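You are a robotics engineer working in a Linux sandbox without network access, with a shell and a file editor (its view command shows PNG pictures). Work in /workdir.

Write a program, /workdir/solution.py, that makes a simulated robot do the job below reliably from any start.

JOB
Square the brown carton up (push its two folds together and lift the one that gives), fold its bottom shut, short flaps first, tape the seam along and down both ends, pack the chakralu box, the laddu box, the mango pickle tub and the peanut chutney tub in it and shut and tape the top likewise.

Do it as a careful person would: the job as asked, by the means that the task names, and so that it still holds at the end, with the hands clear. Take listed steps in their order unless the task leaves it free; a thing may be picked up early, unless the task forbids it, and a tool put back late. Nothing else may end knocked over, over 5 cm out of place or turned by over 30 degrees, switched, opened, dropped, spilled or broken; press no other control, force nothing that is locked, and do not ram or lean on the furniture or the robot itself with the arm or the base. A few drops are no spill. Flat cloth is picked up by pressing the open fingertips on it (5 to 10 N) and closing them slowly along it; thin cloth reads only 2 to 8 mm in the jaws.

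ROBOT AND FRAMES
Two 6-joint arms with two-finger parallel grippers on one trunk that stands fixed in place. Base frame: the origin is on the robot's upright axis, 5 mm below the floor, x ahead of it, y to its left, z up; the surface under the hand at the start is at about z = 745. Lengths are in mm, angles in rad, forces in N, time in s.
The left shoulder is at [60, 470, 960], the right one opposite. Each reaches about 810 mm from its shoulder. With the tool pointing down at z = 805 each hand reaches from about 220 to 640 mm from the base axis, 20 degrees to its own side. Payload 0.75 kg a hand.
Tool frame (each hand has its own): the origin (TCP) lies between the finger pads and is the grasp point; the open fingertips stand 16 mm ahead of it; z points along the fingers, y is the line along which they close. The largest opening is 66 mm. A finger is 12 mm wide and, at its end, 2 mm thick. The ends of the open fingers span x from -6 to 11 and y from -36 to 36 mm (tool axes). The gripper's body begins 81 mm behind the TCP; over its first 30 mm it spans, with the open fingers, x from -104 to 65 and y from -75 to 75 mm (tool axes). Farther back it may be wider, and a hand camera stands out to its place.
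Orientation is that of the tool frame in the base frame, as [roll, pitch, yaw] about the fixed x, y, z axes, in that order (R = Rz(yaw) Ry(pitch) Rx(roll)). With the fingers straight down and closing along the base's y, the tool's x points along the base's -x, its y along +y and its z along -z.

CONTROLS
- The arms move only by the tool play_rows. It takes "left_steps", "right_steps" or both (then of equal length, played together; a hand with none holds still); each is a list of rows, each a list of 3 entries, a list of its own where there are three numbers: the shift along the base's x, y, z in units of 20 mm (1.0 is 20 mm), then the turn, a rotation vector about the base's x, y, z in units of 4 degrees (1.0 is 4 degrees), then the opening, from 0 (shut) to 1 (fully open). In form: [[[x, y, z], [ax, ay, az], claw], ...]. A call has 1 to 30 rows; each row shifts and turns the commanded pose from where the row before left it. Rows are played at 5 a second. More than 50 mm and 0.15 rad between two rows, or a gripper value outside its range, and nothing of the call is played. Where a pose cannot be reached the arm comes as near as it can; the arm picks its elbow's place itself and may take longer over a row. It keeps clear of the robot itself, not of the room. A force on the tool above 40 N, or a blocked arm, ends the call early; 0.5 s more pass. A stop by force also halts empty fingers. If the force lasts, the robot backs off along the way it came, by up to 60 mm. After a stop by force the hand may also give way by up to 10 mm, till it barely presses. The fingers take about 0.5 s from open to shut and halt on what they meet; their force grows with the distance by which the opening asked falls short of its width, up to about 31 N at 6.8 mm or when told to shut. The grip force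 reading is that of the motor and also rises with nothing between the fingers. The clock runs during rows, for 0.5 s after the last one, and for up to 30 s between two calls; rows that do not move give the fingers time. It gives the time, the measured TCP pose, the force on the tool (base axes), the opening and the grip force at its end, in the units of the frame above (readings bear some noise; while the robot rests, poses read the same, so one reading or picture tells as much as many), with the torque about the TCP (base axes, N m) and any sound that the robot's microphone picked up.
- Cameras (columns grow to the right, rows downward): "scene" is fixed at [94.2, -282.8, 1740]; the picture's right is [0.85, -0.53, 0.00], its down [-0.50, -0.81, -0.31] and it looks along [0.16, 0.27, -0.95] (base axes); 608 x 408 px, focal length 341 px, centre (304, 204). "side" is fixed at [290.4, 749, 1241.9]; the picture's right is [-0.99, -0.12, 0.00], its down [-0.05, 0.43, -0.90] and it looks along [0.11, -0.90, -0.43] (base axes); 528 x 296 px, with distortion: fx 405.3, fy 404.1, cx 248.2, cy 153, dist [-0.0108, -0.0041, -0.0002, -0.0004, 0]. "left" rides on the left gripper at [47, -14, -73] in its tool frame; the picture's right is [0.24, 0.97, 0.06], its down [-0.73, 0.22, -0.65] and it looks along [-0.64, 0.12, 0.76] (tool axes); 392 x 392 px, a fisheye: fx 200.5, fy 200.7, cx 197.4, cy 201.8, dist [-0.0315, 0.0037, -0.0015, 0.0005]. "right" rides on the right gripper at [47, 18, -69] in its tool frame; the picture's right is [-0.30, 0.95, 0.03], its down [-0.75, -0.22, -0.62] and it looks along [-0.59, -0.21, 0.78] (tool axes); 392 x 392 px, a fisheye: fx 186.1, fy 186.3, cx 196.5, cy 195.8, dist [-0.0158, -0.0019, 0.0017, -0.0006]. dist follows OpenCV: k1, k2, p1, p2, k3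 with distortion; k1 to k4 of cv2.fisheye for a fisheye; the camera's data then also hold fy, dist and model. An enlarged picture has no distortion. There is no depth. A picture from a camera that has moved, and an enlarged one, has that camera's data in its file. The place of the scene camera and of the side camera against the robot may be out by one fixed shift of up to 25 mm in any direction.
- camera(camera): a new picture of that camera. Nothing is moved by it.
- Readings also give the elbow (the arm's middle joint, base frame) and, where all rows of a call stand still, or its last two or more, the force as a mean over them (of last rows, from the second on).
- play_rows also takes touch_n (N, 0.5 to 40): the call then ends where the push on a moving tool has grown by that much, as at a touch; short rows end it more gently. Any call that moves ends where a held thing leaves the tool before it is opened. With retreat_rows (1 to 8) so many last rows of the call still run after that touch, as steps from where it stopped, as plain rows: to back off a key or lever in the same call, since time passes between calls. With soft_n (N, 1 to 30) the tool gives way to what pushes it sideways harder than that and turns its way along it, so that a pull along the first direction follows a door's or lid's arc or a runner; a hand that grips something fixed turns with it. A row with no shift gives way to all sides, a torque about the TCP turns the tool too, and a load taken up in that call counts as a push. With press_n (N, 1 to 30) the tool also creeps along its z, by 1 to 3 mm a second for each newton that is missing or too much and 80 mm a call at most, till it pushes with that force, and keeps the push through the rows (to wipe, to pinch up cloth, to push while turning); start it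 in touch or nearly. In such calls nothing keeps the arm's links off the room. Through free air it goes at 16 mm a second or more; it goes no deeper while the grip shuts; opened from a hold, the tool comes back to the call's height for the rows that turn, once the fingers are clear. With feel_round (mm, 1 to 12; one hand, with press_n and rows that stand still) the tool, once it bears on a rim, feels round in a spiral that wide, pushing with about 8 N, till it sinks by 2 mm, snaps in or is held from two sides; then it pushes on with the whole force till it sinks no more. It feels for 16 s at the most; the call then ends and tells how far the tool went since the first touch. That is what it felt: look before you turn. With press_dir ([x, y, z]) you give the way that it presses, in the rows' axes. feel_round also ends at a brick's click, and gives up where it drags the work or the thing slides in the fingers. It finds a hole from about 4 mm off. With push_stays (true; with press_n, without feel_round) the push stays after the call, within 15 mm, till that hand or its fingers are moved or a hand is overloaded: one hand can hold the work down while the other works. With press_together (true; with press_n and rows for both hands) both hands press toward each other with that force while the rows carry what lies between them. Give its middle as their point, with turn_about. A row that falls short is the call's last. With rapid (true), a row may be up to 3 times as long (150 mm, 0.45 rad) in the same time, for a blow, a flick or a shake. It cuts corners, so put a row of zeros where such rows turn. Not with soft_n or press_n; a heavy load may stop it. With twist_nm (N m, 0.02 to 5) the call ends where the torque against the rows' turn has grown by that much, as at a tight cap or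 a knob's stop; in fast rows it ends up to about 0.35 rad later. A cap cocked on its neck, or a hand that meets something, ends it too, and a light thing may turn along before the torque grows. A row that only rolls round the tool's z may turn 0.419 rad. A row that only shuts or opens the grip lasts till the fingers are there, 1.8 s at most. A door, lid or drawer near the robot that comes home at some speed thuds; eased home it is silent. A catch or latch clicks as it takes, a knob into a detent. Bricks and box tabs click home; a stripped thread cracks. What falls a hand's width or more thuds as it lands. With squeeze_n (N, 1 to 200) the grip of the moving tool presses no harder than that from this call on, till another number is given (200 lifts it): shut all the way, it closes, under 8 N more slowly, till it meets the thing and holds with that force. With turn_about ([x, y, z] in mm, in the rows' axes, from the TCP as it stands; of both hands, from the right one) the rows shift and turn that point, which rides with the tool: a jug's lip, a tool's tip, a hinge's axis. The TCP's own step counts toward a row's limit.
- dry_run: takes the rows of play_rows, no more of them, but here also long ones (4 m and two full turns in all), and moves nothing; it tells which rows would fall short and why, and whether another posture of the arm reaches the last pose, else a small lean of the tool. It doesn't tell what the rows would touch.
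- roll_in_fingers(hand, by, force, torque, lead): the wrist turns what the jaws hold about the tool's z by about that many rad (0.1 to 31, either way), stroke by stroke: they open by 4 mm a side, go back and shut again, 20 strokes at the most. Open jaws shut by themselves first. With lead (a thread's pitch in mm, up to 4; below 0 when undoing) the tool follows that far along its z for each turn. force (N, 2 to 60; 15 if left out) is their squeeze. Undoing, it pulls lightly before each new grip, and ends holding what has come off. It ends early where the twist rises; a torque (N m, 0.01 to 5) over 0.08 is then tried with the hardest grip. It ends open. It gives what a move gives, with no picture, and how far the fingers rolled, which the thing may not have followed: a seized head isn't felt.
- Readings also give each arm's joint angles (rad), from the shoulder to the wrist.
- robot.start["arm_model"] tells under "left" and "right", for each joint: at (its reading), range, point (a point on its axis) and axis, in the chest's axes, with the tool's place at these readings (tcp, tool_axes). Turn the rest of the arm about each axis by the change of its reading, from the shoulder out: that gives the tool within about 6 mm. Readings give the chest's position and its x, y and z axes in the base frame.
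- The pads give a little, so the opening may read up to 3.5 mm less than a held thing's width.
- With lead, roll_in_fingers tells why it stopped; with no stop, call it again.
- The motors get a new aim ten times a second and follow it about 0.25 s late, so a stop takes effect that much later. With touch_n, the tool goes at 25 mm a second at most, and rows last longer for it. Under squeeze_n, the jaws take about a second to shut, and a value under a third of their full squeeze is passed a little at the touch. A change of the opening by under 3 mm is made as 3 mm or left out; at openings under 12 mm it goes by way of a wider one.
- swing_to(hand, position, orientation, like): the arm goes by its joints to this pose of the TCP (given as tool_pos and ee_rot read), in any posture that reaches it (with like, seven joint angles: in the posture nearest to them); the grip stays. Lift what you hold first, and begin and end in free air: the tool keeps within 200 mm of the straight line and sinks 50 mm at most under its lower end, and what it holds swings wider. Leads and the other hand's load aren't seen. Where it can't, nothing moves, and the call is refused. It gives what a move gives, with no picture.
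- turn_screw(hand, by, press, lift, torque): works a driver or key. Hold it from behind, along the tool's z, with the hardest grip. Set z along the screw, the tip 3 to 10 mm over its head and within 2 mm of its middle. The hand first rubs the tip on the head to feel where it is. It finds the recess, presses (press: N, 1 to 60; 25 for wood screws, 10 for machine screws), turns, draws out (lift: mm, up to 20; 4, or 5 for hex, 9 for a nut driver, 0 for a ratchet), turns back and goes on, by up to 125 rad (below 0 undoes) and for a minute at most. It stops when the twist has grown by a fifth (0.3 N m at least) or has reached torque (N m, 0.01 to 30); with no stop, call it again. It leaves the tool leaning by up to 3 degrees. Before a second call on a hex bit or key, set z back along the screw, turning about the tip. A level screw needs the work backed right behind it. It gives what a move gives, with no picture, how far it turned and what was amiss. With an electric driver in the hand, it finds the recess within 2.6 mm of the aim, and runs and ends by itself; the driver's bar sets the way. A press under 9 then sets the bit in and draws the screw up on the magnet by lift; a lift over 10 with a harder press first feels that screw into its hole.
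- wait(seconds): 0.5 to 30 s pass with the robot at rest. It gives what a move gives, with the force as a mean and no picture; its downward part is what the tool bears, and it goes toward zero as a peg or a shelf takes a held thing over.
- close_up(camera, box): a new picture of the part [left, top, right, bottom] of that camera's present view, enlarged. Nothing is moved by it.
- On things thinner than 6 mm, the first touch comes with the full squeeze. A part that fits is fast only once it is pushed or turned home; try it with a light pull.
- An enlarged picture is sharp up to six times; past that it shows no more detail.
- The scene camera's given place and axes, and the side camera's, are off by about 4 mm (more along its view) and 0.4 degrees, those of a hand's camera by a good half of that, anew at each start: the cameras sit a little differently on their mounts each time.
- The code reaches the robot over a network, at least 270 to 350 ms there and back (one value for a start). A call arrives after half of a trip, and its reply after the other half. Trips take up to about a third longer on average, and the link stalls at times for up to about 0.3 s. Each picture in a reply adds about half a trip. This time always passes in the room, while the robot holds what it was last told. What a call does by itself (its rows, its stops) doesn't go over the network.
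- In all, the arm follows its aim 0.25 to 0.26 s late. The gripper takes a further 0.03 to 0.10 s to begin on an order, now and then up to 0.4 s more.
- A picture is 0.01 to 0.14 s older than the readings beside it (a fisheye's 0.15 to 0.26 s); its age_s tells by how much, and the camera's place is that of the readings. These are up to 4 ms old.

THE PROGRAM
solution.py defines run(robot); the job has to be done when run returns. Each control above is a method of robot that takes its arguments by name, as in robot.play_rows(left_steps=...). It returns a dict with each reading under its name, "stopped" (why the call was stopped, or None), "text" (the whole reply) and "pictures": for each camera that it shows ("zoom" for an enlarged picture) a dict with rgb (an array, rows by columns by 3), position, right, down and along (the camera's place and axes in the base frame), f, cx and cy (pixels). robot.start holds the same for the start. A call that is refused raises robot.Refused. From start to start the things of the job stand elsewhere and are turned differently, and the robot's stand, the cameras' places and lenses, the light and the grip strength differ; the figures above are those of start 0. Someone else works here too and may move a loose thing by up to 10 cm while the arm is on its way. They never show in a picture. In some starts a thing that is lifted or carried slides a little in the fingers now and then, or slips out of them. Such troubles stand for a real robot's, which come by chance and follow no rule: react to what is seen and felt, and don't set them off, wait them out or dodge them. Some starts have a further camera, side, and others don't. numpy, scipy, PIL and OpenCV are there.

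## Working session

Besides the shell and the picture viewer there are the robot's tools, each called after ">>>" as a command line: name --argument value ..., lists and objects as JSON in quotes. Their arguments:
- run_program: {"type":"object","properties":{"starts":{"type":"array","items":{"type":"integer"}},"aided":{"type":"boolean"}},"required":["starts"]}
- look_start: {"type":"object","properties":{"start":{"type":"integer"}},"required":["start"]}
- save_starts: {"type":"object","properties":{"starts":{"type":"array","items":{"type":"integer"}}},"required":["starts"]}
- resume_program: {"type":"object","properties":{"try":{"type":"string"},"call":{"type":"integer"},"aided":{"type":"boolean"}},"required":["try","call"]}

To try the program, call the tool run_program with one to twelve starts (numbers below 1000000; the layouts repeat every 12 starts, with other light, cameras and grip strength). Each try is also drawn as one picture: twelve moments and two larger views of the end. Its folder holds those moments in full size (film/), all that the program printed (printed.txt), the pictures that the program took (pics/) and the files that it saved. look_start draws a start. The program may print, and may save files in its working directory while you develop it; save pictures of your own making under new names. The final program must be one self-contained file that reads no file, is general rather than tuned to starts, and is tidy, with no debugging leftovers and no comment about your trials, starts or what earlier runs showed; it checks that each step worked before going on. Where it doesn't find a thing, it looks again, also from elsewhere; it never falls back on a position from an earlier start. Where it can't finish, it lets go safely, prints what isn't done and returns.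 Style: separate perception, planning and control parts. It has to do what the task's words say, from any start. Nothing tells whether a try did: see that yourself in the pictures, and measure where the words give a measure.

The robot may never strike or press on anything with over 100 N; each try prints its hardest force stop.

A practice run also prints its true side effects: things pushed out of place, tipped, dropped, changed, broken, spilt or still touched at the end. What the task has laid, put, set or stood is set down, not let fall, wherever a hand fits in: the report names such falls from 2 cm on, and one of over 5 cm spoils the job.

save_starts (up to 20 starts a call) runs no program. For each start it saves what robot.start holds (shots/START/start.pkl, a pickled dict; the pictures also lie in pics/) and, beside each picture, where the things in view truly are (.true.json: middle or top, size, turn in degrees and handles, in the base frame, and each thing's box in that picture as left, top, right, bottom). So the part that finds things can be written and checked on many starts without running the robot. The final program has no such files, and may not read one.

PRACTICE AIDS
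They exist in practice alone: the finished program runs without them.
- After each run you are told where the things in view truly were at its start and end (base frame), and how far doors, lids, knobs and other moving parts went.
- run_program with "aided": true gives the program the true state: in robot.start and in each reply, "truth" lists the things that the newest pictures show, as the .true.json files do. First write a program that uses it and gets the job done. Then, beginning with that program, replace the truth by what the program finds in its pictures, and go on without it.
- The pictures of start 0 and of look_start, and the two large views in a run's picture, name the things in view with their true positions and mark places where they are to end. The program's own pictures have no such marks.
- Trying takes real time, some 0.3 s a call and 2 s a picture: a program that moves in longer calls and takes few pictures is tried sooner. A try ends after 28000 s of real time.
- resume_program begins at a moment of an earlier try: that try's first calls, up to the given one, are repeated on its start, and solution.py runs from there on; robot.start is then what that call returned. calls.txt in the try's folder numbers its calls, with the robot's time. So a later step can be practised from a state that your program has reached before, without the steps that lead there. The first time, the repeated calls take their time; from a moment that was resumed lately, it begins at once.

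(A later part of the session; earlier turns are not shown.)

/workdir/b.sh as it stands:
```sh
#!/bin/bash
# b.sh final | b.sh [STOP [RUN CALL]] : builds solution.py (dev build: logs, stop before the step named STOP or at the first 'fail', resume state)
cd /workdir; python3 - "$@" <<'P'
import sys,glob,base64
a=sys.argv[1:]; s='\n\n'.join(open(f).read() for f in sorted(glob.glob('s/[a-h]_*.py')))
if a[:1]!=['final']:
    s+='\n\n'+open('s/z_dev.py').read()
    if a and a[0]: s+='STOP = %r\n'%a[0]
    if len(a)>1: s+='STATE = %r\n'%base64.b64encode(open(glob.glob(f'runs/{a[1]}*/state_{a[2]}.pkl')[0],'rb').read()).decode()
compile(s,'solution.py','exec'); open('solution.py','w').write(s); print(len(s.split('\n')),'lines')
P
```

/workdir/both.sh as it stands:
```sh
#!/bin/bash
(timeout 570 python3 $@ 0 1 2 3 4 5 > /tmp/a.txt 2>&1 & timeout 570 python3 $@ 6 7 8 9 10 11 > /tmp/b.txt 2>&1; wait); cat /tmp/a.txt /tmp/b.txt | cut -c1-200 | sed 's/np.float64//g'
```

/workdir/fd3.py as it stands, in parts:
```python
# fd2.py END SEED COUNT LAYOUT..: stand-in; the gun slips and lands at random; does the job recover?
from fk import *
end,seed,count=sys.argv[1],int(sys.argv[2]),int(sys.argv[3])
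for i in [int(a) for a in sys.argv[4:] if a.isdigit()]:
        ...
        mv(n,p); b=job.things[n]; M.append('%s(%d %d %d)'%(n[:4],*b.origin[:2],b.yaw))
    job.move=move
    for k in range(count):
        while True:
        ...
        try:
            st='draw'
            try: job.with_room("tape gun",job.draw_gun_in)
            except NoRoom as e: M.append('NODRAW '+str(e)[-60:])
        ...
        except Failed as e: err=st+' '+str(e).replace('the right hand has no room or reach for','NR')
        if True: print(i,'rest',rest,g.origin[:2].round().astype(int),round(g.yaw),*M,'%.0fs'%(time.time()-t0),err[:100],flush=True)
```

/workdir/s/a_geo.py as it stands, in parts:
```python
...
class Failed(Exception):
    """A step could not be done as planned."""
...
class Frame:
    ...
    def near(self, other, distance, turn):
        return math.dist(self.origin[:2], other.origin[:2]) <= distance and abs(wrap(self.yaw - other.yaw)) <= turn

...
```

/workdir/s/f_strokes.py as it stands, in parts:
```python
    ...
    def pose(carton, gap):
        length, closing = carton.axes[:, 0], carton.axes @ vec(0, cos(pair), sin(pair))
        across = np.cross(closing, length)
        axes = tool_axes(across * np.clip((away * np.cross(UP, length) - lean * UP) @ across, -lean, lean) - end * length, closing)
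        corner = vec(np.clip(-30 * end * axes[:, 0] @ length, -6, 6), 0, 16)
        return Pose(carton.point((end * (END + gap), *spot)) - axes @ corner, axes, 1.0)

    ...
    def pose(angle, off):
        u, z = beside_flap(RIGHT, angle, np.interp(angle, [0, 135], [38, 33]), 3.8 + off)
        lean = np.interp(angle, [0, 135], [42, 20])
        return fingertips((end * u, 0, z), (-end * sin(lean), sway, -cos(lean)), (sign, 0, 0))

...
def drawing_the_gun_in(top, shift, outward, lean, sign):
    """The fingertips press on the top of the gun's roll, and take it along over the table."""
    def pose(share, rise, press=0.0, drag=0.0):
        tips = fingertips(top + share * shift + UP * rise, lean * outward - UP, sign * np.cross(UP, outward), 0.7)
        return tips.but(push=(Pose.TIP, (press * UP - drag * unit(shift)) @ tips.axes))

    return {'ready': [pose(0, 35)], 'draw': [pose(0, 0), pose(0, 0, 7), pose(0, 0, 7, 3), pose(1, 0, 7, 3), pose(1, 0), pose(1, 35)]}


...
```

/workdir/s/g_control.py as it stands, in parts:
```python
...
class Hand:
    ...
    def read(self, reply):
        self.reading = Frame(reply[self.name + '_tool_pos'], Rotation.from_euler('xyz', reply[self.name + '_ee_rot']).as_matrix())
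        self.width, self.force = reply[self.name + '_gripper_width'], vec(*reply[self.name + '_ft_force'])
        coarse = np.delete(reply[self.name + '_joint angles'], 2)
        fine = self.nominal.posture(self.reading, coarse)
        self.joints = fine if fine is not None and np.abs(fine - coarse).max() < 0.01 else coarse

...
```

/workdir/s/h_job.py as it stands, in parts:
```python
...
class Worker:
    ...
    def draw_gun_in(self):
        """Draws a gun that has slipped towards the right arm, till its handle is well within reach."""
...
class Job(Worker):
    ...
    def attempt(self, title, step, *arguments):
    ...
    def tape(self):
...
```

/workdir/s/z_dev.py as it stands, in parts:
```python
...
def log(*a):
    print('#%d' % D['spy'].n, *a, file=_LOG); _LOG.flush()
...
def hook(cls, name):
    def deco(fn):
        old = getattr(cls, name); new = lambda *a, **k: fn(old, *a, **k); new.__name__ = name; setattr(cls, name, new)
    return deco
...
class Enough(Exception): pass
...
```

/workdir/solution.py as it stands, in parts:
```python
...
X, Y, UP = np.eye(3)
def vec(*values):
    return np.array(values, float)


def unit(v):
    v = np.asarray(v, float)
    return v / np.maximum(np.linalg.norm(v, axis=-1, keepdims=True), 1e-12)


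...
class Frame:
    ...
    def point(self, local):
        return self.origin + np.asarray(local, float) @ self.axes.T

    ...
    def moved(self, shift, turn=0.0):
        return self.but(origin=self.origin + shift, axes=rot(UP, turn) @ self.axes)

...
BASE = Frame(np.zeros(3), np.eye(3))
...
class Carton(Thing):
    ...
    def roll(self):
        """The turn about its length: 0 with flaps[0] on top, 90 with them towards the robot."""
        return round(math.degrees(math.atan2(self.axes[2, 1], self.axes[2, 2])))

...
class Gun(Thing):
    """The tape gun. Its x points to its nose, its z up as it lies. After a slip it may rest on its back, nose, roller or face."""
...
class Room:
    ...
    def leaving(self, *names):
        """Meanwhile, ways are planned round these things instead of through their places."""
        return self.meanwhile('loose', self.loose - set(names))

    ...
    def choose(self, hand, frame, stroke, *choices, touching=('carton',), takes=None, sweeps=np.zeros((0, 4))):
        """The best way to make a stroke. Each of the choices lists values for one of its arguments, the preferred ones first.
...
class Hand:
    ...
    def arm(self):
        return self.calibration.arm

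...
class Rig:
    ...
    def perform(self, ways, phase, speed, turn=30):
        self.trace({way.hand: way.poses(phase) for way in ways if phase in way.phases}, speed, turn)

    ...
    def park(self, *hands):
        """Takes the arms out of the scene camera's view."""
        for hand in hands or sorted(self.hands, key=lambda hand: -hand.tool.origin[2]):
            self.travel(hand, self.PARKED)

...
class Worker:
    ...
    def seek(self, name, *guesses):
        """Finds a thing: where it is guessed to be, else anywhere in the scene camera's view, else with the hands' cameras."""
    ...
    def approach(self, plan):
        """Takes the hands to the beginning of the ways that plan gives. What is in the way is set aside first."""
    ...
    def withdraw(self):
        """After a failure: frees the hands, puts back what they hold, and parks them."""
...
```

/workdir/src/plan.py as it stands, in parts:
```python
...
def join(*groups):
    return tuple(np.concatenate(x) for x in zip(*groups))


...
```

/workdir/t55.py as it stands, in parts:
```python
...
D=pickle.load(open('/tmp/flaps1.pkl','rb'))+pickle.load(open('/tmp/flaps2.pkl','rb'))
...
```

```bash
cd /workdir && ./b.sh && cat >> solution.py <<'E'
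@hook(Job, 'attempt')
def _(old, job, title, *a):
    if 'square' not in title: return old(job, title, *a)
    try:
        for target in (vec(620, -420, 0), vec(730, -400, 0)):
            def plan():
                gun = job.things['tape gun']; roll = gun.point(Gun.ROLL)
                top, outward = roll + UP * (roll[2] - job.room.table), unit((roll - job.right.arm.shoulder) * (1, 1, 0))
                D['shift'] = shift = (target - roll) * (1, 1, 0)
                return [job.room.choose(job.right, BASE, drawing_the_gun_in, [top], [shift], [outward], (0.5, 1, 1.6), (1, -1), touching=['tape gun'])]
            with job.room.leaving('tape gun'): way, = job.approach(plan)
            log('OUT', job.things['tape gun'].point(Gun.ROLL), D['shift'])
            job.rig.perform([way], 'draw', 30); job.rig.park()
            job.seek('tape gun', job.things['tape gun'].moved(D['shift']), job.things['tape gun'])
            log('NOW', job.things['tape gun'].point(Gun.ROLL))
    except Failed as e:
        log('FAIL', e); job.withdraw(); job.seek('tape gun', job.things['tape gun'])
    job.EASY_REACH = 480
    try: job.draw_gun_in()
    except Failed as e: log('FAIL', e)
    log('NOW', job.things['tape gun'].point(Gun.ROLL))
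    raise Enough()
E
```

```text
2285 lines
```

>>> run_program --starts '[11,7]' --aided true

```text
start 11: the program ran to its end; ended at 356 s after 148 calls; force stops 0; side effects: none; picture: runs/115_start11/film.png
truly, at the start (base frame, mm): brown carton middle [446.0, 51.0, 744.0], turned -79.0 degrees; chakralu box middle [569.0, 262.0, 762.0], turned -157.0 degrees; brown carton inside top [402.0, 43.0, 820.0], turned -79.0 degrees; laddu box middle [435.0, 315.0, 760.0], turned -155.0 degrees; mango pickle tub middle [531.0, -264.0, 761.0], turned -56.0 degrees; peanut chutney tub middle [350.0, -313.0, 761.0], turned -83.0 degrees; brown carton back bottom flap middle [386.0, -113.0, 753.0], turned to 0.0 degrees (shut 90.0, open 0.0); brown carton back wall middle [474.0, -96.0, 753.0], turned to 178.0 degrees (shut 90.0, open 0.0); brown carton left bottom flap middle [356.0, 70.0, 750.0], turned to 0.0 degrees (shut 90.0, open 0.0); brown carton front bottom flap middle [359.0, 35.0, 744.0], turned to 0.0 degrees (shut 90.0, open 0.0); brown carton left wall middle [440.0, 85.0, 750.0], turned to 2.0 degrees (shut 90.0, open 0.0); brown carton back top flap middle [561.0, -80.0, 753.0], turned to 0.0 degrees (shut 90.0, open 0.0); brown carton left top flap middle [523.0, 101.0, 750.0], turned to 0.0 degrees (shut 90.0, open 0.0); brown carton front top flap middle [533.0, 67.0, 744.0], turned to 0.0 degrees (shut 90.0, open 0.0); red tape gun middle [482.0, -432.0, 771.0], turned -3.0 degrees
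truly, at the end (base frame, mm): brown carton middle [446.0, 51.0, 744.0], turned -79.0 degrees; chakralu box middle [569.0, 262.0, 762.0], turned -157.0 degrees; brown carton inside top [402.0, 43.0, 820.0], turned -79.0 degrees; laddu box middle [435.0, 315.0, 760.0], turned -155.0 degrees; mango pickle tub middle [531.0, -264.0, 761.0], turned -56.0 degrees; peanut chutney tub middle [350.0, -313.0, 761.0], turned -83.0 degrees; red tape gun middle [476.0, -411.0, 771.0], turned -3.0 degrees
truly, parts that move: brown carton back bottom flap turns from 90 (shut) to 0 (open) degrees: 0 at the start, 0 to 0 on the way, 0 at the end; brown carton back wall turns from 90 (shut) to 0 (open) degrees: 178 at the start, 178 to 178 on the way, 178 at the end; brown carton left bottom flap turns from 90 (shut) to 0 (open) degrees: 0 at the start, 0 to 0 on the way, 0 at the end; brown carton front bottom flap turns from 90 (shut) to 0 (open) degrees: 0 at the start, 0 to 0 on the way, 0 at the end; brown carton left wall turns from 90 (shut) to 0 (open) degrees: 2 at the start, 2 to 2 on the way, 2 at the end; brown carton back top flap turns from 90 (shut) to 0 (open) degrees: 0 at the start, 0 to 0 on the way, 0 at the end; brown carton left top flap turns from 90 (shut) to 0 (open) degrees: 0 at the start, 0 to 0 on the way, 0 at the end; brown carton front top flap turns from 90 (shut) to 0 (open) degrees: 0 at the start, 0 to 0 on the way, 0 at the end

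start 7: the program ran to its end; ended at 392 s after 162 calls; force stops 0; side effects: none; picture: runs/115_start7/film.png
truly, at the start (base frame, mm): brown carton middle [339.0, 80.0, 740.0], turned -84.0 degrees; chakralu box middle [352.0, 273.0, 757.0], turned 14.0 degrees; brown carton inside top [295.0, 76.0, 817.0], turned -84.0 degrees; laddu box middle [308.0, -376.0, 756.0], turned 166.0 degrees; mango pickle tub middle [484.0, 275.0, 758.0], turned -62.0 degrees; peanut chutney tub middle [468.0, -323.0, 758.0], turned -86.0 degrees; brown carton left wall middle [336.0, 115.0, 747.0], turned to 2.0 degrees (shut 90.0, open 0.0); brown carton left bottom flap middle [251.0, 107.0, 747.0], turned to 0.0 degrees (shut 90.0, open 0.0); brown carton left top flap middle [420.0, 124.0, 747.0], turned to 0.0 degrees (shut 90.0, open 0.0); brown carton back bottom flap middle [266.0, -78.0, 749.0], turned to 0.0 degrees (shut 90.0, open 0.0); brown carton front bottom flap middle [251.0, 71.0, 740.0], turned to 0.0 degrees (shut 90.0, open 0.0); brown carton front top flap middle [428.0, 89.0, 740.0], turned to 0.0 degrees (shut 90.0, open 0.0); brown carton back wall middle [354.0, -69.0, 749.0], turned to 178.0 degrees (shut 90.0, open 0.0); brown carton back top flap middle [443.0, -60.0, 749.0], turned to 0.0 degrees (shut 90.0, open 0.0)
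truly, at the end (base frame, mm): brown carton middle [339.0, 80.0, 740.0], turned -84.0 degrees; chakralu box middle [352.0, 273.0, 757.0], turned 14.0 degrees; brown carton inside top [295.0, 76.0, 817.0], turned -84.0 degrees; laddu box middle [308.0, -376.0, 756.0], turned 166.0 degrees; mango pickle tub middle [484.0, 275.0, 758.0], turned -62.0 degrees; peanut chutney tub middle [468.0, -323.0, 758.0], turned -86.0 degrees; red tape gun middle [492.0, -430.0, 767.0], turned 33.0 degrees
truly, parts that move: brown carton left wall turns from 90 (shut) to 0 (open) degrees: 2 at the start, 2 to 2 on the way, 2 at the end; brown carton left bottom flap turns from 90 (shut) to 0 (open) degrees: 0 at the start, 0 to 0 on the way, 0 at the end; brown carton left top flap turns from 90 (shut) to 0 (open) degrees: 0 at the start, 0 to 0 on the way, 0 at the end; brown carton back bottom flap turns from 90 (shut) to 0 (open) degrees: 0 at the start, 0 to 0 on the way, 0 at the end; brown carton front bottom flap turns from 90 (shut) to 0 (open) degrees: 0 at the start, 0 to 0 on the way, 0 at the end; brown carton front top flap turns from 90 (shut) to 0 (open) degrees: 0 at the start, 0 to 0 on the way, 0 at the end; brown carton back wall turns from 90 (shut) to 0 (open) degrees: 178 at the start, 178 to 178 on the way, 178 at the end; brown carton back top flap turns from 90 (shut) to 0 (open) degrees: 0 at the start, 0 to 0 on the way, 0 at the end
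```

```bash
cd /workdir && for s in 11 7; do sed -n '/find the other/,$p' runs/115_start$s/log.txt | grep -vE "see (chak|ladd|mango|pean|leaf)" | cut -c1-170 | tail -28; echo; done
```

```text
#115 == find the other things t 236.5 wall 135 cpu 7
#122   see tape [ 486.6 -430.9  772.9] -3.0 | err [4.6 1.1 1.9] -0.0 tilt 0 [173, 177] r260
#123   see tape [ 486.4 -430.8  772.9] -3.1 | err [4.4 1.2 1.9] -0.1 tilt 0 [162, 177] r40
#129  at ['draw'] r  0.31
#129 OUT [ 522.9 -422.7  773.9] [97.1  2.7 -0. ]
#131      draw r [ 0.8 -1.   0. ] F7 w46 | c [460. -23. 749.] -79 90 tip 0 sk 2 [-1, -1, 0, -1]
#133   see tape [ 581.2 -428.2  772.9] -3.6 [159, 172] r40
#133 NOW [ 617.8 -420.5  773.9]
#135  at ['draw'] r  0.14
#135 OUT [ 617.8 -420.5  773.9] [112.2  20.5  -0. ]
#137      draw r [0.9 0.8 0.9] F6 w46
#140   see tape [ 691.  -407.4  772.9] -3.9 [144, 168] r40
#140 NOW [ 727.6 -399.9  773.9]
#143  at ['draw'] r  0.17
#146      draw r [ 0.4 -0.4 -0.2] F8 w46 | c [460. -23. 749.] -79 90 tip 0 sk 2 [-1, -1, 0, -1]
#148   see tape [ 480.5 -409.4  772.9] -3.4 | err [4.5 1.6 1.9] -0.4 tilt 0 [169, 180] r40
#148 NOW [ 517.1 -401.5  773.9]
#148 == end t 355.8 wall 236

#123 == find the other things t 260.1 wall 152 cpu 10
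#130   see tape [ 406.  -450.5  769.8] 34.8 | err [ 1.  -0.5  2.8] -0.2 tilt 0 [161, 175] r260
#131   see tape [ 406.1 -450.6  769.8] 34.8 | err [ 1.1 -0.6  2.8] -0.2 tilt 0 [161, 175] r40
#139  at ['draw'] r  0.35
#139 OUT [ 429.9 -421.8  770.8] [190.1   1.8  -0. ]
#142      draw r [-0.2 -0.4 -0.5] F14 w46
#146   see tape [ 536.1 -446.6  769.8] 33.0 [181, 189] r40
#146 NOW [ 560.8 -418.6  770.8]
#148  at ['draw'] r  0.12
#148 OUT [ 560.8 -418.6  770.8] [169.2  18.6  -0. ]
#151      draw r [-0.8  0.5 -1.3] F7 w46
#154   see tape [ 703.9 -428.8  769.8] 32.8 [180, 183] r40
#154 NOW [ 728.8 -400.9  770.8]
#157  at ['draw'] r  0.14
#160      draw r [ 0.3  0.4 -1.8] F8 w46 | c [347.   6. 744.] -84 90 tip 0 sk 2 [-1, -1, 0, -1]
#162   see tape [ 493.2 -430.8  769.8] 32.6 | err [ 1.2 -0.8  2.8] -0.4 tilt 0 [189, 199] r40
#162 NOW [ 518.1 -403.   770.8]
#162 == end t 391.4 wall 263
```

```bash
cd /workdir && python3 - <<'E'
p='s/f_strokes.py'; s=open(p).read()
s=s.replace("[pose(0, 0), pose(0, 0, 7), pose(0, 0, 7, 3), pose(1, 0, 7, 3), pose(1, 0), pose(1, 35)]","[pose(0, 0), pose(0, -2, 7), pose(0, -2, 7, 3), pose(1, -2, 7, 3), pose(1, 0), pose(1, 35)]")
open(p,'w').write(s)
s=open('fd3.py').read()
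a=s.index("        try:\n            st='draw'"); b=s.index("        if True: print")
s=s[:a]+'''        def step():
            if job.tried==0: raise Failed('slip')
            job.tape()
        job.TRIES=8; buf=io.StringIO()
        with contextlib.redirect_stdout(buf):
            ok=job.attempt('tape',step) and (job.attempt('tidy',job.tidy) if end=='top' else True)
        L=buf.getvalue().strip().split('\\n')[1:]; err=('ok ' if ok else 'FAILED ')+str(len(L))+' '+'|'.join(dict.fromkeys(l[10:].replace('the right hand has no room or reach for','NR')[:45] for l in L))
'''+s[b:].replace('err[:100]','err[:140]')
s=s.replace("from fk import *","from fk import *\nimport io").replace("    job.move=move\n","""    job.move=move; dg=job.draw_gun_in
    def draw():
        a=job.things['tape gun']
        try: dg()
        finally:
            b=job.things['tape gun']
            if not b.near(a,5,5): M.append('drawn(%d %d)'%tuple(b.origin[:2]))
    job.draw_gun_in=draw
""")
open('fd3.py','w').write(s)
E
(timeout 560 python3 fd3.py top 3 25 11 > /tmp/a.txt 2>&1 & timeout 560 python3 fd3.py bottom 4 25 5 > /tmp/b.txt 2>&1; wait); cat /tmp/a.txt /tmp/b.txt | grep -v "ok 0" | cut -c1-220; cat /tmp/a.txt /tmp/b.txt | wc -l
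```

```text
11 rest 0 [ 749 -444] -140 drawn(478 -375) tape(478 -495 -155) tape(482 -432 -3) 216s ok 1 tape: NR shifting[].
11 rest 2 [ 661 -522] 149 drawn(509 -441) tape(488 -424 -18) tape(482 -431 -3) 22s ok 1 tape: NR laying the gun down[].
11 rest 2 [ 723 -360] 125 drawn(524 -396) tape(488 -424 -18) tape(482 -431 -3) 19s ok 1 tape: NR laying the gun down[].
11 rest 1 [ 658 -259] 128 143s FAILED 7 tape: the carton could not be brought to its 
5 rest 4 [ 638 -384] -115 pean(405 -488 -96) drawn(509 -375) tape(691 -313 -3) tape(703 -318 25) 24s ok 1 tape: NR laying the gun down[].
5 rest 2 [ 753 -442] -168 drawn(645 -391) 164s FAILED 7 tape: NR laying the gun down[].
5 rest 0 [ 671 -254] 99 pean(465 -475 -96) drawn(513 -380) tape(543 -380 84) 64s ok 1 tape: NR shifting[].
5 rest 1 [ 758 -401] -13 drawn(503 -324) tape(603 -222 -21) tape(708 -404 8) 73s ok 1 tape: NR laying the gun down[].
5 rest 4 [ 662 -357] 161 pean(464 -444 -96) drawn(521 -331) tape(604 -325 161) tape(563 -522 31) 24s ok 1 tape: NR laying the gun down[].
22
```

```bash
cd /workdir && ./both.sh fk.py > /dev/null; grep -cE "FAILED|Trying|Error" /tmp/a.txt /tmp/b.txt; grep -c "calls" /tmp/a.txt /tmp/b.txt; ./b.sh final && cp solution.py old/solution_116.py && cp -r s old/s_116 && python3 -m pyflakes solution.py 2>&1 | head
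```

```text
/tmp/a.txt:0
/tmp/b.txt:0
/tmp/a.txt:6
/tmp/b.txt:6
2127 lines
python3.13: No module named pyflakes
```

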